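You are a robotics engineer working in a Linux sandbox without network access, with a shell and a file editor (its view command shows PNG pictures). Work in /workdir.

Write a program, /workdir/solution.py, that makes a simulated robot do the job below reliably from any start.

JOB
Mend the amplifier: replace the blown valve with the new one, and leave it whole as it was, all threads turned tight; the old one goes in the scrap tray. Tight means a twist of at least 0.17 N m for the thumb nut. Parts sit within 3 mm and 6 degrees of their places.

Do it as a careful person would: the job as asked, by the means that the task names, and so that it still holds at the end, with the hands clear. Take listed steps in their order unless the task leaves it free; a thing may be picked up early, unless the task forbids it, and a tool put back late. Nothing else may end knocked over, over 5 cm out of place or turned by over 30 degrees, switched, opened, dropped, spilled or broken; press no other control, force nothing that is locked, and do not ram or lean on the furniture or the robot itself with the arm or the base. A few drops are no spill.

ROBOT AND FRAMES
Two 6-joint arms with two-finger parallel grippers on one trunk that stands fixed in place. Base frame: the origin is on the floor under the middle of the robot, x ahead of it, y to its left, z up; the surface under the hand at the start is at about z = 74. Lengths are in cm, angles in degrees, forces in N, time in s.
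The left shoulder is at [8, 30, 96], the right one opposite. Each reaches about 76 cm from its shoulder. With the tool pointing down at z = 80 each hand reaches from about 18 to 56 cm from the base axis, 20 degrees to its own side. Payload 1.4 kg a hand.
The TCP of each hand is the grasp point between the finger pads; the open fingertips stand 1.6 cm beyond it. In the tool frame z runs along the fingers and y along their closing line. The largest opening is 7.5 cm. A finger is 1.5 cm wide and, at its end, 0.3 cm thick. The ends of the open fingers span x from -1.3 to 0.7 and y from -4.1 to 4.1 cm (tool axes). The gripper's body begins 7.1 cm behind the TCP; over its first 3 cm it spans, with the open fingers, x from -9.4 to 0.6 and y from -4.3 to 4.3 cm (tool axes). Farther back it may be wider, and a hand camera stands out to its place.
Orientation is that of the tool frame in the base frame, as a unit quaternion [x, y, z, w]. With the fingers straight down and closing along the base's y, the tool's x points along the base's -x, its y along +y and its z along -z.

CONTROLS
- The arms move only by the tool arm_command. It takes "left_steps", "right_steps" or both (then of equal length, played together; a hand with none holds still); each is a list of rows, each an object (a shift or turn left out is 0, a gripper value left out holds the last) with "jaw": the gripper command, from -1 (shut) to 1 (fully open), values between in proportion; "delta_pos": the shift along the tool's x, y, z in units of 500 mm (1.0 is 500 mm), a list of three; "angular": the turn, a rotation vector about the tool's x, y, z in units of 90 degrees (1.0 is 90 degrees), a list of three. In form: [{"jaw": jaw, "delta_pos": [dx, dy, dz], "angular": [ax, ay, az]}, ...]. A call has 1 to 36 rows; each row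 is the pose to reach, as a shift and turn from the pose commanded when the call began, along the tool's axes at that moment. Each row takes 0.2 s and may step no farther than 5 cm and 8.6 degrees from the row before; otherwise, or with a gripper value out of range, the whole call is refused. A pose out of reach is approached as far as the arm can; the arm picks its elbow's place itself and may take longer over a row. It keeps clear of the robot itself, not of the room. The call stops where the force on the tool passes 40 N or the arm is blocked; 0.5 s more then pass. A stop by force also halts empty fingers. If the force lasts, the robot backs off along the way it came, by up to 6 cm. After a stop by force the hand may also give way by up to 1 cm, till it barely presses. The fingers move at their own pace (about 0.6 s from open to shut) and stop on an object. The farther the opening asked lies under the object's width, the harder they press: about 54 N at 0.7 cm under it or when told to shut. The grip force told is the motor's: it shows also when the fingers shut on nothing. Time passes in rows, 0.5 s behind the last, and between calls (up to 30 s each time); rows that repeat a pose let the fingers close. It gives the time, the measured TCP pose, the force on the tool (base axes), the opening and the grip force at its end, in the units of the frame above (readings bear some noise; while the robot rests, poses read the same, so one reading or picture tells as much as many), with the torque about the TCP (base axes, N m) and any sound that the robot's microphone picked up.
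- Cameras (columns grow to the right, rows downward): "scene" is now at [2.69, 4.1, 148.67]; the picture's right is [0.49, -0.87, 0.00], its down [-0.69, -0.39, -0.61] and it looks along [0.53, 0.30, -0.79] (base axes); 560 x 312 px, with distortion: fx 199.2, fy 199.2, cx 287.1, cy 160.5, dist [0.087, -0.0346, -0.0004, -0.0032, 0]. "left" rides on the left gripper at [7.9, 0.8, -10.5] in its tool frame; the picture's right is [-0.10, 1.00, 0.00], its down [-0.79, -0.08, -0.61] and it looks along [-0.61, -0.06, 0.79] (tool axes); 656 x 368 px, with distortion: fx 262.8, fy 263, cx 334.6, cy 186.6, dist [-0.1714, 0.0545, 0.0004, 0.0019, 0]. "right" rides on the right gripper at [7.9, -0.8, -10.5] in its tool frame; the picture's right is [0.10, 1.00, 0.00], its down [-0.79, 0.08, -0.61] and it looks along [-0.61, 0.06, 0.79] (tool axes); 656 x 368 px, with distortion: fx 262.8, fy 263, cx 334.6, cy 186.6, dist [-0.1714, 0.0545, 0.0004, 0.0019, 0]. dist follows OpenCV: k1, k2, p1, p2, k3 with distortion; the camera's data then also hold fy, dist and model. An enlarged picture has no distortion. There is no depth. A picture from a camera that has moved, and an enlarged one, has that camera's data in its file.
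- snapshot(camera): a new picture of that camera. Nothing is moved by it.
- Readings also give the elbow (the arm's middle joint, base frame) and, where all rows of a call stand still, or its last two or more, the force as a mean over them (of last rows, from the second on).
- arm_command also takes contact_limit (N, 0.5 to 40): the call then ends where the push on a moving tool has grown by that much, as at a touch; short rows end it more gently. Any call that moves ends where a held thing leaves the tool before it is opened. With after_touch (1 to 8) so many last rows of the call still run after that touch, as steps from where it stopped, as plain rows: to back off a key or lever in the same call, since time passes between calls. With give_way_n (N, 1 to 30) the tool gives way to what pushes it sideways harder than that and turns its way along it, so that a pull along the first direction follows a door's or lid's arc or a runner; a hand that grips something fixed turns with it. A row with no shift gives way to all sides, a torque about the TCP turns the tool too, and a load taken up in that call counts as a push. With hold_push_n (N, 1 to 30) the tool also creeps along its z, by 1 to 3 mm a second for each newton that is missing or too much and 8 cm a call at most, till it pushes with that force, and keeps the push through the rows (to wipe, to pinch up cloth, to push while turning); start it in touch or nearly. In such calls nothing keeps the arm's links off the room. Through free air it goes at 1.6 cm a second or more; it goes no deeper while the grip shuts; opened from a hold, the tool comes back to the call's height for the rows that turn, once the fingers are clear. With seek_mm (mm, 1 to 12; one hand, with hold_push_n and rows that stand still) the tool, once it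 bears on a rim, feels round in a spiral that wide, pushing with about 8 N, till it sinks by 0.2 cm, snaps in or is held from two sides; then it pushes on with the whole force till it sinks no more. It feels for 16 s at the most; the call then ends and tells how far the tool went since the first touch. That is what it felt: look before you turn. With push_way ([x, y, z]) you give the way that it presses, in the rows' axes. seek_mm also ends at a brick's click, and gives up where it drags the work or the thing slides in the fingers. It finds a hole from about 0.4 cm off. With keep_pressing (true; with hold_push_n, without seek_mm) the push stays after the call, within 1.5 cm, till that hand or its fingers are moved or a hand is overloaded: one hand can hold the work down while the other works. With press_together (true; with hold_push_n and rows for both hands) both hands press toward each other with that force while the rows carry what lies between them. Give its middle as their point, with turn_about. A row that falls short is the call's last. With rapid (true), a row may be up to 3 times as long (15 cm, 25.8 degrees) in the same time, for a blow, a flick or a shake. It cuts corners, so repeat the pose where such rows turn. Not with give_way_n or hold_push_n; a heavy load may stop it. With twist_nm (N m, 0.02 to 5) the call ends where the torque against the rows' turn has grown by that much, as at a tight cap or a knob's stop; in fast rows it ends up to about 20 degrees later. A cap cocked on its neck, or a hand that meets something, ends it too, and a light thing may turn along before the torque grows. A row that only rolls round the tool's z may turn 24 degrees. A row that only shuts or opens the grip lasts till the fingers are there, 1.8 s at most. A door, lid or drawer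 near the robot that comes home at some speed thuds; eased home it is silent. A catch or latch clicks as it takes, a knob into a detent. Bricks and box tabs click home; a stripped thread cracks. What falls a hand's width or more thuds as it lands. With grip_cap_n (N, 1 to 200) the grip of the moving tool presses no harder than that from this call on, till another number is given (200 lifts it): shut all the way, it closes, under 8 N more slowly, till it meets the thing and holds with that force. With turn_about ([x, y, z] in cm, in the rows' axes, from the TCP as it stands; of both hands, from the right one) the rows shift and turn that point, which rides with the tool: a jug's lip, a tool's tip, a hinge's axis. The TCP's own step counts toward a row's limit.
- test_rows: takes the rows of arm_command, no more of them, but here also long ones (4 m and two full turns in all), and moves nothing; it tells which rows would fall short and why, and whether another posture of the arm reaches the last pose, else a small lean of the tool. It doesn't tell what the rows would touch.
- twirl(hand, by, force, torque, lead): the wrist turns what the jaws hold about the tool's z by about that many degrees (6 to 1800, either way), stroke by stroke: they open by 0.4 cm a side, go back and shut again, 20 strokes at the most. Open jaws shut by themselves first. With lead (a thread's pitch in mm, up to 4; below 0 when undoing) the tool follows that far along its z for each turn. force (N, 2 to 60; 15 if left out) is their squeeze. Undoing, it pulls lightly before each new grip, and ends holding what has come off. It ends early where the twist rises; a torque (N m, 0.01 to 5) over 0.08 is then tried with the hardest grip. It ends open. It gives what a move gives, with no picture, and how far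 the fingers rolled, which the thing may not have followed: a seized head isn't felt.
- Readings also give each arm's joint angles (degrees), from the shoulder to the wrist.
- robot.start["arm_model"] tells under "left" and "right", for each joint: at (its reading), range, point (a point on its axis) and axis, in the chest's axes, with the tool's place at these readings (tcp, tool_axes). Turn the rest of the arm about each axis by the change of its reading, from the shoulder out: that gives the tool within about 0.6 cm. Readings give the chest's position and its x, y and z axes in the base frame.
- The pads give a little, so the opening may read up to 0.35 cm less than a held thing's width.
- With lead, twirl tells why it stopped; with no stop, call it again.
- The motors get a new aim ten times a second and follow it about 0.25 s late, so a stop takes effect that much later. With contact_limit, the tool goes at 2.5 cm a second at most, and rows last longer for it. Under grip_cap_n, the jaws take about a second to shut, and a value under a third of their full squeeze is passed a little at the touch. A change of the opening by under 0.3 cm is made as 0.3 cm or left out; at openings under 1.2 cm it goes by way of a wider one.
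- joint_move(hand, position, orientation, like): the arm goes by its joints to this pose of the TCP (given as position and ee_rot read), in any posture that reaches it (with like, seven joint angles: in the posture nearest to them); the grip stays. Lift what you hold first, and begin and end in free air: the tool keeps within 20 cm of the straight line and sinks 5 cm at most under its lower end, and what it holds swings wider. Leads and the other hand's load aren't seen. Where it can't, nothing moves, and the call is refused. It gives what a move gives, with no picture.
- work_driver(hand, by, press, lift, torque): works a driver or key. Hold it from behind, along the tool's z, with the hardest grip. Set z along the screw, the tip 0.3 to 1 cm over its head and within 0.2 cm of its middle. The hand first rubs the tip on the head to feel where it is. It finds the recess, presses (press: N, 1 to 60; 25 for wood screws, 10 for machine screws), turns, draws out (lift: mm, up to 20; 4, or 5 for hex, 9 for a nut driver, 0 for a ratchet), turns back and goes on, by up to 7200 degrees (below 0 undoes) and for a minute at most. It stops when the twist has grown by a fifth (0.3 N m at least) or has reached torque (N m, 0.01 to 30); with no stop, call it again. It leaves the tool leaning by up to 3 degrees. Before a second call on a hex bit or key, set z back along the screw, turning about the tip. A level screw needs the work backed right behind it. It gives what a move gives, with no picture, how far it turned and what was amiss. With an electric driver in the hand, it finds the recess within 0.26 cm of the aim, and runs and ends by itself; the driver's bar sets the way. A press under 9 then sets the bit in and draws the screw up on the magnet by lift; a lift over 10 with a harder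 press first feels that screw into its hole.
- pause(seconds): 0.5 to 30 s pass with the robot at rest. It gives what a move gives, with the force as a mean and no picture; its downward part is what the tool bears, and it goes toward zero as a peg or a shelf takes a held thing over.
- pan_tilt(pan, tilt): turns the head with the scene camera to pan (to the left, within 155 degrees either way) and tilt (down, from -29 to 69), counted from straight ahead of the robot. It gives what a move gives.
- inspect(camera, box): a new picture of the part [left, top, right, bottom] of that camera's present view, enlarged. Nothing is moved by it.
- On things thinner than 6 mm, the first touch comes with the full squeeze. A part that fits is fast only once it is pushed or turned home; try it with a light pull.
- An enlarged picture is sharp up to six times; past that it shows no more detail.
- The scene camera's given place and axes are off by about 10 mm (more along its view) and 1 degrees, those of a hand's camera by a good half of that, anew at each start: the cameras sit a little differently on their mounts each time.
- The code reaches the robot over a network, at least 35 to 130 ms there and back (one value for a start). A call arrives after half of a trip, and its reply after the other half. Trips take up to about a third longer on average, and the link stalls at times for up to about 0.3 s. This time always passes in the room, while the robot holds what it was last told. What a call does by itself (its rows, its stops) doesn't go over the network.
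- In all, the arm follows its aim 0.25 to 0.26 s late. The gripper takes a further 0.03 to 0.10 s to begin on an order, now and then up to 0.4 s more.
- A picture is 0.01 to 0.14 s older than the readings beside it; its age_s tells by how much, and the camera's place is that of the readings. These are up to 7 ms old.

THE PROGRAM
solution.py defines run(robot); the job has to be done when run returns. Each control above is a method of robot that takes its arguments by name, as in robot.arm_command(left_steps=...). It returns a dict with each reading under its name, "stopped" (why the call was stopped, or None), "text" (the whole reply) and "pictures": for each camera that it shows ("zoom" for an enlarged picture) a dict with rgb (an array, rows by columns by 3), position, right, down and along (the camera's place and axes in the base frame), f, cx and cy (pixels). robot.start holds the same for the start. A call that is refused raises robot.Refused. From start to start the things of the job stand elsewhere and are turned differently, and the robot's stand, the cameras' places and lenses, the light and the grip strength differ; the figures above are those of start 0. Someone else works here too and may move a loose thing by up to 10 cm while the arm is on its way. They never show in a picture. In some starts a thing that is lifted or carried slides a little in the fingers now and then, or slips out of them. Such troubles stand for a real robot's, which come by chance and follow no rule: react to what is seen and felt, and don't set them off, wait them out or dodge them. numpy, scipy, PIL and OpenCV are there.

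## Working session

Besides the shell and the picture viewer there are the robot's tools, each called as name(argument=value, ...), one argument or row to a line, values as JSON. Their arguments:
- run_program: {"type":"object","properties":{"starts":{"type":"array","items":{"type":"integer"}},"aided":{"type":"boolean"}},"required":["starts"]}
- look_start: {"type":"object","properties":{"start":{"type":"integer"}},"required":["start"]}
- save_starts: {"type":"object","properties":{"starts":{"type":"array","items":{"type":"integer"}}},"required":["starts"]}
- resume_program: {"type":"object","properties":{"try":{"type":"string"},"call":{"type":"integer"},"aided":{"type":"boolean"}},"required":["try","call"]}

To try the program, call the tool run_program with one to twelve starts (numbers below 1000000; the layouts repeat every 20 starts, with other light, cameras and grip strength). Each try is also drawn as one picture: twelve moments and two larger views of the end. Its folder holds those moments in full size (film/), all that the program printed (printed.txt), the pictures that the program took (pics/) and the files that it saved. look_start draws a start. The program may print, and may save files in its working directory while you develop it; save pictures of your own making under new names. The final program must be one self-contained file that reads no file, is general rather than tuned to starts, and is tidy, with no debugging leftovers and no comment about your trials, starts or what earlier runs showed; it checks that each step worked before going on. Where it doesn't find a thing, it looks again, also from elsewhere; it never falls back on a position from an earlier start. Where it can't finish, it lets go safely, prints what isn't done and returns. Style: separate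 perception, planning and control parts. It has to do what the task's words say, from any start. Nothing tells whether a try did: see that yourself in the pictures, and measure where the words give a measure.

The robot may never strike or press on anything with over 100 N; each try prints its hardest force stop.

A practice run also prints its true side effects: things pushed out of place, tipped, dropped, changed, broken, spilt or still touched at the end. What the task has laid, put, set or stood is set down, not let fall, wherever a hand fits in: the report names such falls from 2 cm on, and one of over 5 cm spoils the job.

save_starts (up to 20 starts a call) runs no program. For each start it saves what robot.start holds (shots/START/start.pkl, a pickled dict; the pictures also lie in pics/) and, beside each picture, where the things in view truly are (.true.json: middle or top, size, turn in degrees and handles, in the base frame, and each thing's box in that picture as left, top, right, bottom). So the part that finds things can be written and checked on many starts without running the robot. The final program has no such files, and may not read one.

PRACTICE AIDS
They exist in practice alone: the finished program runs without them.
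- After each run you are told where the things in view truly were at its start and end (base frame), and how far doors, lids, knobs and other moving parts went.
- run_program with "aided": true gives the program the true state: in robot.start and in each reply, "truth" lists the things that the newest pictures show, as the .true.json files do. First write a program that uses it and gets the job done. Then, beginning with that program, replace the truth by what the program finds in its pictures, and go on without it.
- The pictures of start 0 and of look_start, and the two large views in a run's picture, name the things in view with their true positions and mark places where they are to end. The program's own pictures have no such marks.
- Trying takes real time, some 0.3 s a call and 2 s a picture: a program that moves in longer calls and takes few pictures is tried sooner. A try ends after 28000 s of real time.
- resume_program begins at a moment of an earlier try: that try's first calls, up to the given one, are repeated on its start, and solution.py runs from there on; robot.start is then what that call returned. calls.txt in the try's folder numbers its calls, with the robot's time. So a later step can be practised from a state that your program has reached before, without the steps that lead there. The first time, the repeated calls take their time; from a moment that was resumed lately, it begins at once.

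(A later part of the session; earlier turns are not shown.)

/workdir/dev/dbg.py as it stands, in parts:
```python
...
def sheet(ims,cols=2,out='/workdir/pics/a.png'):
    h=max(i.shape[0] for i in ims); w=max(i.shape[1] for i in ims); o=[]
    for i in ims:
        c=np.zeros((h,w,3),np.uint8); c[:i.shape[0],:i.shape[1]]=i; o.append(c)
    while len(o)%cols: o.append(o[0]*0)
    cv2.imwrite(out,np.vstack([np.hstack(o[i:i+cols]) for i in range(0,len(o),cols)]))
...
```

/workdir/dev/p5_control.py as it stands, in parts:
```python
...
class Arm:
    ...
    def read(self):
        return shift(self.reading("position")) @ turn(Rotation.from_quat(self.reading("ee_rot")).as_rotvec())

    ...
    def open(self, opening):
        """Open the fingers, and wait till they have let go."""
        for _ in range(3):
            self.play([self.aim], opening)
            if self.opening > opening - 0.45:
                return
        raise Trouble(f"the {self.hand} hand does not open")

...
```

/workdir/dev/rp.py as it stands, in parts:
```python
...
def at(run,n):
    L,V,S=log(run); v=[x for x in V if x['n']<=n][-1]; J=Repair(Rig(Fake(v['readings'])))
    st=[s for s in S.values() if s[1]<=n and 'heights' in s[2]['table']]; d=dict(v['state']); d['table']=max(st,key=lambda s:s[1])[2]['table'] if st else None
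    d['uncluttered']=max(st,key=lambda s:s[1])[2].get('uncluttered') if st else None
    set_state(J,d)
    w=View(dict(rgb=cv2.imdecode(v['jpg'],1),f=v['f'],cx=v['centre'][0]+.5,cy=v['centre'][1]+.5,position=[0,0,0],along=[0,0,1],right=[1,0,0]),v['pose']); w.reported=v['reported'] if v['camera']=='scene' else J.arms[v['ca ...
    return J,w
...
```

```bash
cd /workdir/dev; cat p2_fit.py
```

```text
# =============================================================================
# Perception: solids, pictures, and fitting the first to the second
# =============================================================================

COLOURS = {
    "black": (34, 32, 30), "slate": (55, 54, 54), "cream": (160, 148, 116),
    "brass": (135, 97, 27), "brown": (76, 48, 34), "red": (70, 16, 11),
    "steel": (132, 126, 117), "china": (175, 168, 155), "wood": (169, 130, 81),
    "blue": (46, 74, 120), "glass": (76, 71, 64), "table": (130, 128, 125),
    "knurl": (112, 80, 24), "groove": (58, 50, 42), "maroon": (42, 9, 7),
}


def warmth(rgb):
    """Red against blue, from -1 to 1."""
    return (rgb[..., 0] - rgb[..., 2]) / (rgb[..., 0] + rgb[..., 2] + 12)


def distance_from_faces(heights):
    """Signed distance from a solid, given the heights over its square-set faces."""
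    return np.linalg.norm(np.maximum(heights, 0), axis=-1) + np.minimum(heights.max(-1), 0)


class Hull:
    """A convex solid. `weight` is the trust in its edges; at 0 it only hides things."""

    def __init__(self, corners, colour, weight=1.0, bevel=0.0, creases=True):
        self.colour, self.weight, self.bevel, self.creases = colour, weight, bevel, creases
        self.corners = np.array(corners, float)
        hull = ConvexHull(self.corners)
        planes, self.edges = list(hull.equations), []
        for face, neighbours in enumerate(hull.neighbors):
            for other in neighbours[neighbours > face]:
                n1, n2 = hull.equations[face, :3], hull.equations[other, :3]
                if n1 @ n2 < 0.999999:
                    ends = np.intersect1d(hull.simplices[face], hull.simplices[other])
                    self.edges.append((*self.corners[ends], n1, n2))
                    core = self.corners[ends[0]] - bevel * (n1 + n2)
                    for normal in unit([n1 + n2, 5 * n1 + 2 * n2, 2 * n1 + 5 * n2]) if bevel else ():
                        planes.append(np.r_[normal, -normal @ core - bevel])
        self.planes = np.unique(np.round(planes, 7), axis=0)
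        self.faces = np.unique(np.round(hull.equations, 7), axis=0)

    def outline(self, eye, step):
        """Points and tangents on the edges that face the eye, and which are creases."""
        found = []
        for a, b, n1, n2 in self.edges:
            facing = int(n1 @ (eye - a) > 0) + int(n2 @ (eye - a) > 0)
            length = np.linalg.norm(b - a)
            if facing == 0 or (facing == 2 and not self.creases) or length < 0.5 * step:
                continue
            count = max(1, int(length / step))
            tangent = (b - a) / length
            places = self.bevel + (length - 2 * self.bevel) * (np.arange(count) + 0.5) / count
            points = a + np.outer(places, tangent)
            if self.bevel:
                out = n1 + n2 if facing == 2 else np.cross(tangent, eye - a)
                points = points + self.bevel * (unit(out * (out @ (n1 + n2))) - n1 - n2)
            found.append((points, np.tile(tangent, (count, 1)), np.full(count, facing == 2)))
        return found

    def hit(self, eye, rays):
        """Distance along each ray to the solid, or infinity."""
        height = self.planes[:, :3] @ eye + self.planes[:, 3]
        slope = rays @ self.planes[:, :3].T
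        distance = -height / np.where(np.abs(slope) < 1e-9, 1e-9, slope)
        enter = np.where(slope < 0, distance, -np.inf).max(1)
        leave = np.where(slope >= 0, distance, np.inf).min(1)
        return np.where((enter < leave) & (enter > 0), enter, np.inf)

    def distance(self, points):
        return distance_from_faces(points @ self.faces[:, :3].T + self.faces[:, 3])

    def shifted(self, offset):
        return Hull(self.corners + offset, self.colour, self.weight, self.bevel, self.creases)


class Cylinder:
    """A round solid along z."""

    def __init__(self, x, y, radius, z0, z1, colour, weight=1.0):
        self.centre, self.radius, self.z0, self.z1 = np.array([x, y], float), radius, z0, z1
        self.colour, self.weight = colour, weight
        self.corners = np.array([[x + radius * np.cos(a), y + radius * np.sin(a), z]
                                 for a in np.arange(12) * np.pi / 6 for z in (z0, z1)])

    def outline(self, eye, step):
        found = []
        away = eye[:2] - self.centre
        count = max(10, int(2 * np.pi * self.radius / step))
        angles = np.arange(count) * 2 * np.pi / count
        out = np.column_stack([np.cos(angles), np.sin(angles)])
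        near = out @ away > self.radius
        for z, face_seen in ((self.z0, eye[2] < self.z0), (self.z1, eye[2] > self.z1)):
            keep = near | face_seen
            if self.z1 - self.z0 < 0.02 and not face_seen:
                continue
            points = np.column_stack([self.centre + self.radius * out, np.full(count, z)])
            tangents = np.column_stack([-out[:, 1], out[:, 0], np.zeros(count)])
            crease = near & face_seen & (self.z1 - self.z0 >= 0.02)
            found.append((points[keep], tangents[keep], crease[keep]))
        count = int((self.z1 - self.z0) / step + 0.5)
        if count and np.linalg.norm(away) > self.radius:
            heights = self.z0 + (self.z1 - self.z0) * (np.arange(count) + 0.5) / count
            for side in (-1, 1):
                a = np.arctan2(away[1], away[0]) + side * np.arccos(self.radius / np.linalg.norm(away))
                foot = self.centre + self.radius * np.array([np.cos(a), np.sin(a)])
                found.append((np.column_stack([np.tile(foot, (count, 1)), heights]),
                              np.tile(UP, (count, 1)), np.zeros(count, bool)))
        return found

    def hit(self, eye, rays):
        away = eye[:2] - self.centre
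        a = np.maximum((rays[:, :2] ** 2).sum(1), 1e-12)
        b = rays[:, :2] @ away
        square = b * b - a * (away @ away - self.radius ** 2)
        root = np.sqrt(np.maximum(square, 0))
        rise = np.where(np.abs(rays[:, 2]) < 1e-9, 1e-9, rays[:, 2])
        t0, t1 = (self.z0 - eye[2]) / rise, (self.z1 - eye[2]) / rise
        enter = np.maximum((-b - root) / a, np.minimum(t0, t1))
        leave = np.minimum((-b + root) / a, np.maximum(t0, t1))
        return np.where((square > 0) & (enter < leave) & (enter > 0), enter, np.inf)

    def distance(self, points):
        aside = np.linalg.norm(points[..., :2] - self.centre, axis=-1) - self.radius
        return distance_from_faces(np.stack([aside, self.z0 - points[..., 2], points[..., 2] - self.z1], -1))

    def shifted(self, offset):
        return Cylinder(*(self.centre + offset[:2]), self.radius, self.z0 + offset[2], self.z1 + offset[2],
                        self.colour, self.weight)


class Balls:
    """Balls that together cover something. They hide things but have no edges."""

    colour, weight = "black", 0

    def __init__(self, centres, radii):
        self.corners, self.radii = centres, radii

    def hit(self, eye, rays):
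        along = unit(rays) @ (self.corners - eye).T
        through = (((self.corners - eye) ** 2).sum(1) - along ** 2 < self.radii ** 2) & (along > 0)
        return np.where(through, along - self.radii, np.inf).min(1) / np.linalg.norm(rays, axis=1)

    def distance(self, points):
        return (cdist(points, self.corners) - self.radii).min(1)


def box(xs, ys, zs, colour, weight=1.0, bevel=0.0, creases=True):
    return Hull(list(itertools.product(xs, ys, zs)), colour, weight, bevel, creases)


def disc(x, y, radius, z, colour, weight=1.0):
    """A round mark or the mouth of a hole in a face at height z."""
    return Cylinder(x, y, radius, z - 0.005, z + 0.005, colour, weight)


def corners_of(solids):
    return np.vstack([solid.corners for solid in solids])


def bounding_ball(solids):
    corners = corners_of(solids)
    middle = (corners.min(0) + corners.max(0)) / 2
    return middle, 1.25 * np.linalg.norm(corners - middle, axis=1).max()


def sample(image, pixels):
    """An image's values at a two-dimensional array of pixels."""
    return cv2.remap(np.asarray(image, np.float32), np.float32(pixels), None, cv2.INTER_LINEAR,
                     borderMode=cv2.BORDER_REPLICATE)


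def camera_pose(picture):
    """The camera's pose as the robot reports it: x right, y down, z along."""
    return frame(picture["position"], picture["along"], picture["right"])


class View:
    """A picture without distortion and the pose that its camera is believed to have."""

    def __init__(self, picture, pose=None):
        self.rgb = np.asarray(picture["rgb"], np.float32)
        self.f = float(picture["f"])
        self.centre = np.array([picture["cx"], picture["cy"]], float) - 0.5
        self.size = np.array(self.rgb.shape[1::-1])
        self.reported = camera_pose(picture)
        self.pose = self.reported if pose is None else pose
        self.table_colour, self._blurred = None, {}

    def blurred(self, sigma):
        if sigma not in self._blurred:
            self._blurred[sigma] = cv2.GaussianBlur(self.rgb, (0, 0), sigma)
        return self._blurred[sigma]

    def without_glare(self):
        """The same view, with what is blinding white painted as brass."""
        dulled = copy.copy(self)
        glare = np.clip((self.rgb[..., 1:2] - 180) / 25, 0, 1) * np.clip((self.rgb[..., :1] - 198) / 20, 0, 1)
        dulled.rgb, dulled._blurred = self.rgb + glare * (1.3 * np.float32(COLOURS["brass"]) - self.rgb), {}
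        return dulled

    def project(self, points):
        """Pixels and depths of base-frame points."""
        local = apply(inverse(self.pose), points)
        depth = local[..., 2]
        return self.centre + self.f * local[..., :2] / np.maximum(depth, 0.1)[..., None], depth

    def rays(self, pixels):
        """Base-frame directions through pixels, each of depth 1."""
        flat = (np.asarray(pixels, float) - self.centre) / self.f
        return np.concatenate([flat, np.ones_like(flat[..., :1])], -1) @ self.pose[:3, :3].T

    def on_plane(self, pixels, height):
        """Where the rays through pixels meet a level plane."""
        rays, eye = self.rays(pixels), self.pose[:3, 3]
        return eye + rays * ((height - eye[2]) / np.minimum(rays[..., 2:], -1e-3))

    def contains(self, pixels, margin=0):
        return ((pixels >= margin) & (pixels <= self.size - 1 - margin)).all(-1)

    def colours(self, pixels, sigma=0.7):
        """Colours at a two-dimensional array of pixels."""
        return sample(self.blurred(sigma), pixels)

    def outline(self, pose, solids):
        """A mask of the pixels that a body covers."""
        mask = np.zeros(self.rgb.shape[:2], np.uint8)
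        for solid in solids:
            pixels = np.rint(self.project(apply(pose, solid.corners))[0]).astype(np.int32)
            cv2.fillConvexPoly(mask, cv2.convexHull(pixels), 1)
        return mask > 0

    def cast(self, pixels, bodies):
        """Depth and colour name of what the (pose, solids) pairs show at pixels."""
        rays = self.rays(pixels)
        depth, names = np.full(len(rays), np.inf), np.full(len(rays), "table", dtype=object)
        for pose, solids in bodies:
            eye, local = apply(inverse(pose), self.pose[:3, 3]), rays @ pose[:3, :3]
            middle, radius = bounding_ball(solids)
            near = np.flatnonzero(np.linalg.norm(np.cross(unit(local), middle - eye), axis=1) < radius)
            for solid in solids if len(near) else ():
                distance = solid.hit(eye, local[near])
                nearer = distance < depth[near]
                depth[near[nearer]], names[near[nearer]] = distance[nearer], solid.colour
        return depth, names


class Edges:
    """The edges that a body should show in a view, and those found near them."""

    PEAKS = 4

    def __init__(self, view, pose, solids, others, spacing):
        self.view = view
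        eye = apply(inverse(pose), view.pose[:3, 3])
        points, tangents, weights = [np.zeros((0, 3))], [np.zeros((0, 3))], [np.zeros(0)]
        owners, creases = [], [np.zeros(0, bool)]
        for solid in solids:
            step = spacing * np.linalg.norm(solid.corners.mean(0) - eye) / view.f
            for p, t, crease in solid.outline(eye, step) if solid.weight else ():
                points.append(p)
                tangents.append(t)
                creases.append(crease)
                weights.append(solid.weight * np.where(crease, 0.4, 1.0))
                owners += [solid] * len(p)
        points, tangents, weights, creases = map(np.concatenate, (points, tangents, weights, creases))
        pixels, depth = view.project(apply(pose, points))
        along = view.project(apply(pose, points + 0.01 * tangents))[0] - pixels
        normals = unit(along[:, ::-1] * [1, -1])
        keep = np.flatnonzero((depth > 2) & view.contains(pixels, 3))
        bodies = [(pose, solids)] + list(others)
        sides = [view.cast(pixels[keep] + s * 1.3 * normals[keep], bodies) for s in (-1, 1)]
        (depth0, names0), (depth1, names1) = sides
        slack = 0.15 + 5 * depth[keep] / view.f
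        seen = view.cast(pixels[keep], bodies)[0] > depth[keep] - 0.04 - 0.15 * slack
        own = np.array([owners[i].colour for i in keep], dtype=object)
        seen &= ((names0 == own) | (depth0 > depth[keep] - slack))
        seen &= ((names1 == own) | (depth1 > depth[keep] - slack))
        seen &= (names0 == own) | (names1 == own)
        flush = np.maximum(depth0, depth1) < depth[keep] + slack
        seen &= (names0 != names1) | creases[keep] | ~flush
        keep = keep[seen]
        before, after = (np.array([COLOURS[n] for n in names[seen]], float).reshape(-1, 3)
                         for names in (names0, names1))
        self.points, self.pixels, self.normals = points[keep], pixels[keep], normals[keep]
        self.owners = [owners[i] for i in keep]
        self.own_side = np.where((names1 == own)[seen], 1, -1)
        self.own_warmth = warmth(np.where(self.own_side[:, None] > 0, after, before))
        self.signed = np.abs(np.log(after / before)).max(1, initial=0) > 0.8
        self.contrast = unit(after - before)
        hue = after / after.mean(1, keepdims=True) - before / before.mean(1, keepdims=True)
        self.hue = unit(hue) * (np.linalg.norm(hue, axis=1, keepdims=True) > 0.4)
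        self.weights = weights[keep] * np.where((after == before).all(1) & ~creases[keep], 0.5, 1.0)
        to_camera = inverse(view.pose) @ pose
        local = apply(to_camera, self.points)
        pull = np.column_stack([self.normals, -(self.normals * local[:, :2]).sum(1) / local[:, 2]])
        pull = view.f * pull / local[:, 2:] @ to_camera[:3, :3]
        self.jacobian = np.hstack([pull, np.cross(self.points, pull)])

    def search(self, reach, step):
        """Find the likeliest colour steps within `reach` pixels across each edge."""
        count = int(np.ceil(reach / step)) + 2
        offsets = np.arange(-count, count + 1) * step
        lines = self.pixels[:, None] + offsets[None, :, None] * self.normals[:, None]
        along = (self.normals[:, ::-1] * [1, -1])[:, None]
        sigma = round(0.6 * step, 1)
        colours = sum(self.view.colours(lines + k * step * along, sigma) for k in (-2, -1, 0, 1, 2)) / 5
        slope = colours[:, 2:] - colours[:, :-2]
        expected = np.maximum(np.einsum("nkc,nc->nk", slope, self.contrast), 1.3 * np.einsum("nkc,nc->nk", slope, self.hue))
        strength = np.where(self.signed[:, None], expected, np.linalg.norm(slope, axis=2))
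        strength = strength * self.view.contains(lines[:, 1:-1], 1)
        left, middle, right = strength[:, :-2], strength[:, 1:-1], strength[:, 2:]
        relative = np.maximum(middle, 0) / (colours[:, 2:-2].mean(2) + 30)
        quality = np.where((middle > left) & (middle >= right), relative ** 2 / (relative ** 2 + 0.04), 0)
        tint = warmth(np.where(self.own_side[:, None, None] > 0, colours[:, 4:], colours[:, :-4]))
        quality *= 0.25 + 0.75 * np.exp(-0.5 * ((tint - self.own_warmth[:, None] - 0.03) / 0.22) ** 4)
        fine = 0.5 * (left - right) / np.minimum(left - 2 * middle + right, -1e-6)
        best = np.argsort(-quality, axis=1)[:, :self.PEAKS]
        places = offsets[2:-2] + step * np.clip(fine, -0.5, 0.5)
        self.places = np.take_along_axis(places, best, 1)
        self.quality = np.take_along_axis(quality, best, 1)


class Fit:
    """A body's fitted pose, its base-frame covariance, and how well pictures bear it out."""

    def __init__(self, pose, covariance=None, support=0.0, amount=0.0, score=-np.inf):
        self.pose, self.covariance = pose, covariance
        self.support, self.amount, self.score = support, amount, score


class EdgeMatch:
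    """The linearised problem of laying predicted edges on found ones."""

    FLOOR = 0.12
    SHARED = 0.15

    def __init__(self, edges, scales, prior, offset):
        self.jacobian = np.vstack([e.jacobian / s for e, s in zip(edges, scales)])
        self.places = np.vstack([e.places / s for e, s in zip(edges, scales)])
        self.quality = np.vstack([e.quality for e in edges])
        self.weights = np.concatenate([e.weights for e in edges])
        self.prior, self.stiffness, self.offset = prior, np.linalg.inv(prior), offset

    def match(self, twist, sigma):
        miss = self.places - (self.jacobian @ twist)[:, None]
        return self.quality * np.exp(-0.5 * (miss / sigma) ** 2)

    def score(self, twist):
        total = twist + self.offset
        seen = self.weights @ np.log((self.FLOOR + self.match(twist, 1.0).max(1)) / (self.FLOOR + 0.2))
        return self.SHARED * seen - 0.5 * total @ self.stiffness @ total

    def refine(self, twist, sigmas):
        for sigma in sigmas:
            match = self.match(twist, sigma) ** 1.5
            share = match / (self.FLOOR + match.sum(1, keepdims=True))
            weighted = self.jacobian.T * (self.SHARED * self.weights / min(sigma, 0.6) ** 2)
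            self.information = (weighted * share.sum(1)) @ self.jacobian
            twist = np.linalg.solve(self.information + self.stiffness,
                                    weighted @ (share * self.places).sum(1) - self.stiffness @ self.offset)
        return twist

    def result(self, pose, twist):
        amount = self.weights @ (self.match(twist, 1.2).max(1) > 0.15)
        posterior = adjoint(pose) @ np.linalg.inv(self.information + self.stiffness) @ adjoint(pose).T
        return Fit(pose, posterior, amount / self.weights.sum(), amount, self.score(twist))

    def distinct(self, twists, count):
        chosen = []
        for twist in twists:
            if all(np.abs(self.jacobian @ (twist - other)).mean() > 1.2 for other in chosen):
                chosen.append(twist)
            if len(chosen) == count:
                break
        return chosen

    def candidates(self, count=3000):
        """A few different twists that score well, the best first."""
        random = np.random.default_rng(0)
        draws = random.standard_normal((count, 6)) @ np.linalg.cholesky(self.prior).T - self.offset
        draws[0] = 0
        grid = np.arange(-40, 41)
        near = self.quality[:, :, None] * np.exp(-0.5 * ((self.places[:, :, None] - grid) / 2.0) ** 2)
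        table = (np.log(self.FLOOR + near.max(1)) * self.weights[:, None]).astype(np.float32)
        moves = (draws @ self.jacobian.T).astype(np.float32)
        scores = table[np.arange(len(table)), np.clip(np.rint(moves), -40, 40).astype(int) + 40].sum(1)
        guesses = self.distinct(draws[np.argsort(-scores)[:400]], 14)
        refined = [self.refine(guess, (3, 2.5, 2, 2, 1.5, 1.2, 1)) for guess in guesses]
        return self.distinct(sorted(refined, key=self.score, reverse=True), 4)


def fit_body(views, pose, solids, covariance, others=(), spacing=6, enough=0.85):
    """Move a body from `pose`, within a base-frame covariance, onto its edges in the views."""
    prior = adjoint(inverse(pose)) @ covariance @ adjoint(inverse(pose)).T + 1e-10 * np.eye(6)

    def pose_problem(current, limit):
        edges = [Edges(view, current, solids, others, spacing * (1 if limit < 10 else 1.4)) for view in views]
        edges = [e for e in edges if len(e.points) >= 6]
        if not edges:
            return None, 0
        reaches = [3 * np.sqrt(np.percentile(((e.jacobian @ prior) * e.jacobian).sum(1), 80)) + 3
                   for e in edges]
        reaches = [max(4.0, min(r, limit * r / max(reaches))) for r in reaches]
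        scales = [max(1.0, r / 24) for r in reaches]
        for e, reach, scale in zip(edges, reaches, scales):
            e.search(reach, scale)
        return EdgeMatch(edges, scales, prior, to_twist(inverse(pose) @ current)), max(reaches)

    def settle(current, reach):
        for _ in range(7):
            problem, reach = pose_problem(current, reach / 2.2)
            if problem is None:
                return Fit(pose)
            if reach > 4:
                schedules = ((5, 4, 3, 2.5, 2, 1.5, 1.2, 1, 1), (2, 1.5, 1.2, 1, 1), (1, 1, 1))
            else:
                schedules = ((1.5, 1.2, 1, 0.8, 0.8, 0.8),)
            twist = max((problem.refine(np.zeros(6), s) for s in schedules), key=problem.score)
            current = current @ from_twist(twist)
            if reach <= 4 and np.abs(problem.jacobian @ twist).mean() < 0.3:
                break
        return problem.result(current, twist)

    best = Fit(pose)
    first, first_reach = pose_problem(pose, np.inf)
    for guess in first.candidates() if first else ():
        fit = settle(pose @ from_twist(guess), first_reach)
        if fit.score > best.score:
            best = fit
        if best.support >= enough:
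            break
    return best
```

```bash
cd /workdir/dev; cat p3_models.py; cat rp.py; cat p0_geometry.py | sed -n 1,142p
```

```text
# =============================================================================
# Perception: shapes of the parts. The amplifier's frame stands on the table under
# the middle socket, x along the row of valves, y toward the back.
# =============================================================================

TABLE = 74.0
DECK, SOCKET_TOP = 5.4, 6.85
STUD_X, STUD_TOP = 6.8, 17.3
NUT_RADIUS, NUT_HEIGHT, COLLAR = 1.23, 1.3, 0.3
CAGE_HEIGHT, HANDLE_HEIGHT = 10.6, 2.0
SHIELD_HEIGHT = 8.8
BAR_HEIGHT = 0.8

CHASSIS = [
    box((-12, 12), (-4.02, 11.57), (0.56, DECK), "cream", 1, 0.3),
    box((-10.18, -3.02), (6.4, 9.16), (DECK, 11), "slate"),
    box((3.82, 9.8), (6.4, 9.16), (DECK, 11), "slate"),
    box((-9.45, -3.75), (4.8, 10.6), (6.1, 10.18), "slate", 0.6, 0.5),
    box((4.6, 9.12), (4.8, 10.6), (6.1, 10.18), "slate", 0.6, 0.5),
    Cylinder(0.3, 7.77, 1.37, DECK, 10.6, "steel", 0.5),
    Cylinder(0, 0, 1.63, DECK, SOCKET_TOP, "china", 0.5),
    disc(0, 0, 1.05, SOCKET_TOP, "groove"),
    disc(0, 0, 0.7, SOCKET_TOP + 0.01, "china"),
] + [solid for side in (-1, 1) for solid in (
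    Cylinder(side * STUD_X, 0, 0.295, DECK, STUD_TOP - 0.1, "steel"),
    Cylinder(side * 4.2, 0, 1.1, DECK, 6.7, "china", 0.3),
    Cylinder(side * 4.2, 0, 0.9, 6.7, 11.1, "glass", 0))]


def cage_solids():
    x, y, half = 8.23, 2.68, 0.14
    solids = [box((-8.5, 8.5), (-2.8, 2.8), (10.33, CAGE_HEIGHT), "slate"),
              box((-2.39, 2.39), (-0.7, 0.7), (10.3, CAGE_HEIGHT + HANDLE_HEIGHT), "brown", 1, 0.15)]

    def strip(x0, x1, y0, y1, heights, weight):
        solids.append(box((x0 - half, x1 + half), (y0 - half, y1 + half), heights, "black", weight, creases=False))

    for side in (-1, 1):
        for place in np.linspace(-x, x, 8):
            strip(place, place, side * y, side * y, (0.6, 9.6), 0.4)
        for place in (-1.0, 1.0):
            strip(side * x, side * x, place, place, (0.6, 9.6), 0.4)
        for heights in ((0, 0.6), (9.6, 10.33)):
            strip(-x, x, side * y, side * y, heights, 0.7)
            strip(side * x, side * x, 2 * half - y, y - 2 * half, heights, 0.7)
    return solids


CAGE = cage_solids()
CAGE_BULK = [box((-8.5, 8.5), (-2.8, 2.8), (0, CAGE_HEIGHT), "slate"), CAGE[1]]
NUT = [Cylinder(0, 0, NUT_RADIUS, COLLAR + 0.01, NUT_HEIGHT - 0.01, "knurl", 0.3), Cylinder(0, 0, 0.68, 0, COLLAR, "knurl", 0.3),
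       disc(0, 0, NUT_RADIUS, NUT_HEIGHT, "brass", 2), disc(0, 0, 0.34, NUT_HEIGHT + 0.01, "knurl", 1.5),
       disc(0, 0, NUT_RADIUS, COLLAR, "brass", 2), disc(0, 0, 0.34, -0.01, "groove", 1.5)]
SHIELD = [Cylinder(0, 0, 2.04, 0, SHIELD_HEIGHT, "red"), disc(0, 0, 1.09, SHIELD_HEIGHT, "maroon")]
BAR = [box((-7.59, 7.59), (-0.89, 0.89), (0, BAR_HEIGHT), "brown")] + [
    disc(x, 0, 0.4, BAR_HEIGHT, "groove") for x in (-STUD_X, STUD_X)]


def valve_solids(base_colour):
    return [Cylinder(0, 0, 0.98, 0.15, 1.35, "slate", 0.15),
            Cylinder(0, 0, 1.57, 1.35, 2.82, base_colour, 1.5),
            Cylinder(0, 0, 1.43, 2.82, 6.5, "glass", 0.6),
            Cylinder(0, 0, 1.48, 6.5, 6.9, "glass", 0.6),
            Cylinder(0, 0, 1.1, 6.9, 7.8, "glass", 0)]


TRAY_FLOOR = 0.4
TRAY = [Hull([(sx * (6.47 - inset - dx), sy * (4.97 - inset - dy), z) for inset, z in ((0, 3), (0.22, 0))
              for dx, dy in ((0, 0.5), (0.5, 0)) for sx in (-1, 1) for sy in (-1, 1)], "blue", creases=False)]
TRAY_BULK = [box((-6.1, 6.1), (-4.6, 4.6), (0, TRAY_FLOOR), "blue")] + [solid for side in (-1, 1) for solid in (
    box((-6.5, 6.5), (side * 4.6, side * 5), (0, 3), "blue"), box((side * 6.1, side * 6.5), (-4.6, 4.6), (0, 3), "blue"))]
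STAND = [box((-5.2, 5.2), (-2.5, 2.5), (0, 1.8), "wood", 1, 0.15)] + [disc(x, 0, 1.05, 1.8, "groove") for x in (-2.7, 2.7)]

CAMERA_MOUNT = {hand: frame((7.92, 0.76 * side, -10.5), (-0.6087, -0.0597 * side, 0.7912), (-0.0975 * side, 0.9952, 0))
                for hand, side in SIDE.items()}


def finger_solids(opening):
    """The gripper in its tool frame. Each section is (front x, back x, z, pad, thickness)."""
    solids = [box((-9.4, 0.7), (-opening / 2 - 3.3, opening / 2 + 3.3), (-10, -4.99), "black", 0)]
    for side in (-1, 1):
        def corners(*points):
            return [(x, side * (opening / 2 - 0.04 + y), z) for x, y, z in points]
        tip = corners((0.72, 0, 1.37), (-0.48, 0, 1.55), (0.72, 0.216, 1.37), (-0.48, 0.216, 1.55))
        knee = corners((0.676, 0.068, -0.97), (-2.75, 0.068, -0.97), (0.676, 0.645, -0.97), (-2.75, 0.3, -0.97))
        root = corners((0.536, 0.433, -5), (-6.42, 0.433, -5), (0.536, 2.463, -5), (-6.42, 0.5, -5))
        solids += [Hull(tip + knee, "black", creases=False), Hull(knee + root, "black", creases=False)]
    return solids


TRUNK = [box((-10, 17.2), (-38, 38), (70, 92), "black", 0)]


def balls(xs, ys, zs, radius):
    """Rows of x, y, z and radius for a lattice of balls."""
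    return np.column_stack(combinations(xs, ys, zs, radius))


def cover(solids):
    """A lattice of balls that fills the box around some solids."""
    corners = corners_of(solids)
    low, high = corners.min(0), corners.max(0)
    radius = min(2.1, (high - low).min() / 2)
    counts = np.ceil((high - low - 2 * radius) / (1.5 * radius) - 0.01).astype(int) + 1
    return balls(*map(np.linspace, low + radius, high - radius, counts), 1.2 * radius)


def finger_balls(opening):
    sections = ((1.2, -0.35, 0.33), (0.5, -0.9, 0.4), (-0.3, -1.6, 0.5), (-1.3, -2.5, 0.7),
                (-2.7, -3.6, 0.95), (-4.3, -5.0, 1.25), (-6.0, -7.0, 1.8))
    blades = [balls(np.linspace(back, 0.7 - 0.9 * radius, 3), side * (opening / 2 + radius - 0.2), z, radius)
              for z, back, radius in sections for side in (-1, 1)]
    heels = [balls(-8.85, side * (opening / 2 + np.array([1.15, 1.95])), -5.65, 1.0) for side in (-1, 1)]
    return np.vstack(blades + heels)


LINK_BALLS = {
    1: balls(0, 0, (14, 20, 26), 4.5),
    2: balls(-6, 0, (1, 6, 11, 16, 20), 3.8),
    3: np.vstack([balls(0, 0, 0, 4.3), balls(-3, 0, 3, 3.8)]),
    4: np.vstack([balls((-4.5, -7.5), 0, 0.5, 3.8), balls(-6.5, 0, -3, 3.3)]),
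    6: np.vstack([balls((-7.8, -4.4, -1), (-3, 0, 3), -8.6, 2.0), balls(-4.4, 0, (-11.5, -14.5, -17.5), 3.4),
                  balls(-8.5, np.linspace(-3.4, 3.4, 5), -8, 1.3), balls(-8.5, (-3.4, 3.4), -9.4, 1.3),
                  balls(-8, 0, -11.5, 2.0), balls((0, 2, 4, 6), 0, -11.2, 1.0), balls(8.5, 0, -11.3, 2.2)])}


def arm_balls(hand, joints, opening, load=np.zeros((0, 4))):
    """Centres and radii of balls that cover an arm, and a load given in its tool frame."""
    frames = arm_frames(hand, joints)
    groups = [(6, finger_balls(opening)), *LINK_BALLS.items(), (6, load)]
    return (np.concatenate([apply(frames[link], rows[:, :3]) for link, rows in groups], -2),
            np.concatenate([rows[:, 3] for _, rows in groups]))
"""replay helper: J=at(run,n) -> Repair object in the state of picture n (table from step states); view(n)"""
import sys,pickle,glob,os,time
sys.path.insert(0,'/workdir/dev'); import mk
exec(mk.source()); exec(open('/workdir/dev/dbg.py').read())
_h=open('/workdir/dev/hooks.py').read(); exec('def everything'+_h.split('def everything')[1].split('RESUME, LAST')[0])
class Fake:
    class Refused(Exception): pass
    def __init__(s,r): s.start=dict(r,pictures={})
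_cache={}
def log(run):
    if run not in _cache: _cache[run]=pickle.load(open(sorted(glob.glob('/workdir/runs/%s*/log.pkl'%run))[-1],'rb'))
    return _cache[run]
def at(run,n):
    L,V,S=log(run); v=[x for x in V if x['n']<=n][-1]; J=Repair(Rig(Fake(v['readings'])))
    st=[s for s in S.values() if s[1]<=n and 'heights' in s[2]['table']]; d=dict(v['state']); d['table']=max(st,key=lambda s:s[1])[2]['table'] if st else None
    d['uncluttered']=max(st,key=lambda s:s[1])[2].get('uncluttered') if st else None
    set_state(J,d)
    w=View(dict(rgb=cv2.imdecode(v['jpg'],1),f=v['f'],cx=v['centre'][0]+.5,cy=v['centre'][1]+.5,position=[0,0,0],along=[0,0,1],right=[1,0,0]),v['pose']); w.reported=v['reported'] if v['camera']=='scene' else J.arms[v['camera']].read; w.camera=v['camera']; w.joints=v['joints']; w.n=v['n']; w.truth=v['truth']
    return J,w
def shown(J,w,things=None,**k):
    W=J.world; things=W.present() if things is None else things
    return overlay(w,[(t.pose,t.solids) for t in things],W.own_bodies(w)+[(t.pose,t.solids) for t in W.present() if t not in things],text=str(w.n),**k)
import copy
import itertools
from contextlib import suppress
from dataclasses import dataclass, replace
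from functools import cached_property

import cv2
import numpy as np
from scipy import ndimage
from scipy.sparse.csgraph import dijkstra
from scipy.spatial import ConvexHull
from scipy.spatial.distance import cdist
from scipy.spatial.transform import Rotation

# =============================================================================
# Geometry. Lengths are in cm, angles in degrees unless a name says otherwise.
# A pose is a 4 x 4 matrix, or a stack of them; a twist is [shift, rotation vector in radians].
# =============================================================================

UP = np.array([0.0, 0.0, 1.0])


def unit(v):
    v = np.asarray(v, float)
    return v / np.maximum(np.linalg.norm(v, axis=-1, keepdims=True), 1e-12)


def wrap(angle, period=360.0):
    return (angle + period / 2) % period - period / 2


def bearing(v):
    v = np.asarray(v, float)
    return np.degrees(np.arctan2(v[..., 1], v[..., 0]))


def angle_between(a, b):
    return np.degrees(np.arccos(np.clip((unit(a) * unit(b)).sum(-1), -1, 1)))


def combinations(*values):
    """One flat array for each list of values; together they run through all combinations."""
    return [axis.ravel() for axis in np.meshgrid(*values, indexing="ij")]


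def shift(x, y=None, z=None):
    offset = np.asarray(x, float) if y is None else np.stack(np.broadcast_arrays(x, y, z), -1)
    pose = np.zeros(offset.shape[:-1] + (4, 4)) + np.eye(4)
    pose[..., :3, 3] = offset
    return pose


def turn(rotation_vector):
    pose = np.eye(4)
    pose[:3, :3] = cv2.Rodrigues(np.asarray(rotation_vector, float))[0]
    return pose


def turn_in_plane(angle, first, second):
    pose = np.zeros(np.shape(angle) + (4, 4)) + np.eye(4)
    pose[..., first, first] = pose[..., second, second] = np.cos(np.radians(angle))
    pose[..., second, first] = np.sin(np.radians(angle))
    pose[..., first, second] = -pose[..., second, first]
    return pose


def turn_x(angle):
    return turn_in_plane(angle, 1, 2)


def turn_y(angle):
    return turn_in_plane(angle, 2, 0)


def turn_z(angle):
    return turn_in_plane(angle, 0, 1)


def inverse(pose):
    result = np.zeros_like(pose) + np.eye(4)
    result[..., :3, :3] = np.swapaxes(pose[..., :3, :3], -1, -2)
    result[..., :3, 3:] = -result[..., :3, :3] @ pose[..., :3, 3:]
    return result


def apply(pose, points):
    points = np.asarray(points, float)
    origin = pose[..., :3, 3] if points.ndim == 1 else pose[..., None, :3, 3]
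    return points @ np.swapaxes(pose[..., :3, :3], -1, -2) + origin


def raised(pose, height):
    return shift(0, 0, height) @ pose


def rotation_of(pose):
    return Rotation.from_matrix(pose[:3, :3]).as_rotvec()


def to_twist(pose):
    return np.r_[pose[:3, 3], rotation_of(pose)]


def from_twist(twist):
    return shift(twist[:3]) @ turn(twist[3:])


def frame(origin, z_axis, x_hint):
    """The pose with this origin and z axis whose x axis is nearest to x_hint."""
    z = unit(z_axis)
    y = unit(np.cross(z, x_hint))
    pose = shift(origin)
    pose[:3, :3] = np.column_stack([np.cross(y, z), y, z])
    return pose


def level(pose, height=None):
    """The pose set upright, optionally at a given height."""
    x, y, z = pose[:3, 3]
    return shift(x, y, z if height is None else height) @ turn_z(bearing(pose[:3, 0]))


def gap(a, b):
    """Distance and angle between two poses."""
    twist = to_twist(inverse(a) @ b)
    return np.linalg.norm(twist[:3]), np.degrees(np.linalg.norm(twist[3:]))


def adjoint(pose):
    """Matrix that carries small twists out of the frame `pose`."""
    rotation = pose[:3, :3]
    result = np.zeros((6, 6))
    result[:3, :3] = result[3:, 3:] = rotation
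    result[:3, 3:] = np.cross(pose[:3, 3], rotation.T).T
    return result


def spread(pose, shifts, turns):
    """Base-frame covariance of random shifts along and turns about a frame's axes."""
    sigma = np.r_[np.broadcast_to(shifts, 3), np.radians(np.broadcast_to(turns, 3))]
    root = adjoint(pose) * np.maximum(sigma, 1e-5)
    return root @ root.T
```

```bash
cd /workdir/dev; cat dbg.py | head -60; cat > tb0.py <<'E'
exec(open('/workdir/dev/rp.py').read())
CASES=[('036_start100','cage',(196,198,200)),('036_start100','bar',(246,248,251)),('036_start100','shield',(297,299,301)),('036_start100','old_valve',(351,353,355)),
('036_start104','bar',(366,368,370)),('036_start108','old_valve',(340,342,344)),('036_start110','shield',(291,293,296)),('036_start113','cage',(191,193,195)),('036_start106','old_valve',(307,309,311))]
if __name__=='__main__':
    ims=[]
    for run,name,ns in CASES[:5]:
        for n in ns:
            J,w=at(run,n); ims.append(cv2.resize(np.uint8(w.rgb),(520,292)))
            print(run,name,n,w.n,w.camera,w.size,round(w.f))
    sheet(ims,3)
E
OMP_NUM_THREADS=1 python3 tb0.py
```

```text
import pickle,glob,os,sys,time
np.set_printoptions(precision=2,suppress=True,linewidth=170)
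def overlay(view,bodies,others=(),scale=2,gamma=0.6,spacing=4,crop=None,text=None,flip=False):
    im=(255*(np.clip(view.rgb,0,255)/255)**gamma).astype(np.uint8)[...,::-1]
    im=np.ascontiguousarray(cv2.resize(im,None,fx=scale,fy=scale,interpolation=cv2.INTER_CUBIC))
    for k,(p,s) in enumerate(bodies):
        e=Edges(view,p,s,list(others)+[b for j,b in enumerate(bodies) if j!=k],spacing)
        for q,sg in zip(e.pixels,e.signed):
            cv2.circle(im,tuple(np.rint(((q+.5)*scale-.5)*16).astype(int).tolist()),10,(0,255,0) if sg else (255,255,0),-1,cv2.LINE_AA,4)
    if crop is not None: im=np.ascontiguousarray(im[int(crop[1]*scale):int(crop[3]*scale),int(crop[0]*scale):int(crop[2]*scale)])
    if flip: im=np.ascontiguousarray(im[::-1,::-1])
    if text: cv2.putText(im,text,(4,16),0,0.55,(0,255,255),1)
    return im
def sheet(ims,cols=2,out='/workdir/pics/a.png'):
    h=max(i.shape[0] for i in ims); w=max(i.shape[1] for i in ims); o=[]
    for i in ims:
        c=np.zeros((h,w,3),np.uint8); c[:i.shape[0],:i.shape[1]]=i; o.append(c)
    while len(o)%cols: o.append(o[0]*0)
    cv2.imwrite(out,np.vstack([np.hstack(o[i:i+cols]) for i in range(0,len(o),cols)]))
def tw(T):
    t=to_twist(T); return np.r_[t[:3],np.degrees(t[3:])]
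def true(r,name): return [t for t in r.get('truth',[]) if t['name']==name and 'centre' in t]
def true_amp(r):
    c=true(r,'guard cage')[0]; a=true(r,'valve amplifier')[0]
    return shift(c['centre'][0],c['centre'][1],74)@turn_z(c['yaw'])
036_start100 cage 196 196 scene [560 312] 679
036_start100 cage 198 198 left [656 373] 230
036_start100 cage 200 200 left [656 373] 230
036_start100 bar 246 246 scene [560 312] 720
036_start100 bar 248 248 left [656 373] 230
036_start100 bar 251 251 left [656 373] 230
036_start100 shield 297 297 scene [560 312] 674
036_start100 shield 299 299 left [656 373] 230
036_start100 shield 301 301 left [656 373] 230
036_start100 old_valve 351 351 scene [560 312] 715
036_start100 old_valve 353 353 left [656 373] 230
036_start100 old_valve 355 355 left [656 373] 230
036_start104 bar 366 366 scene [560 312] 674
036_start104 bar 368 368 right [656 373] 230
036_start104 bar 370 370 right [656 373] 230
```

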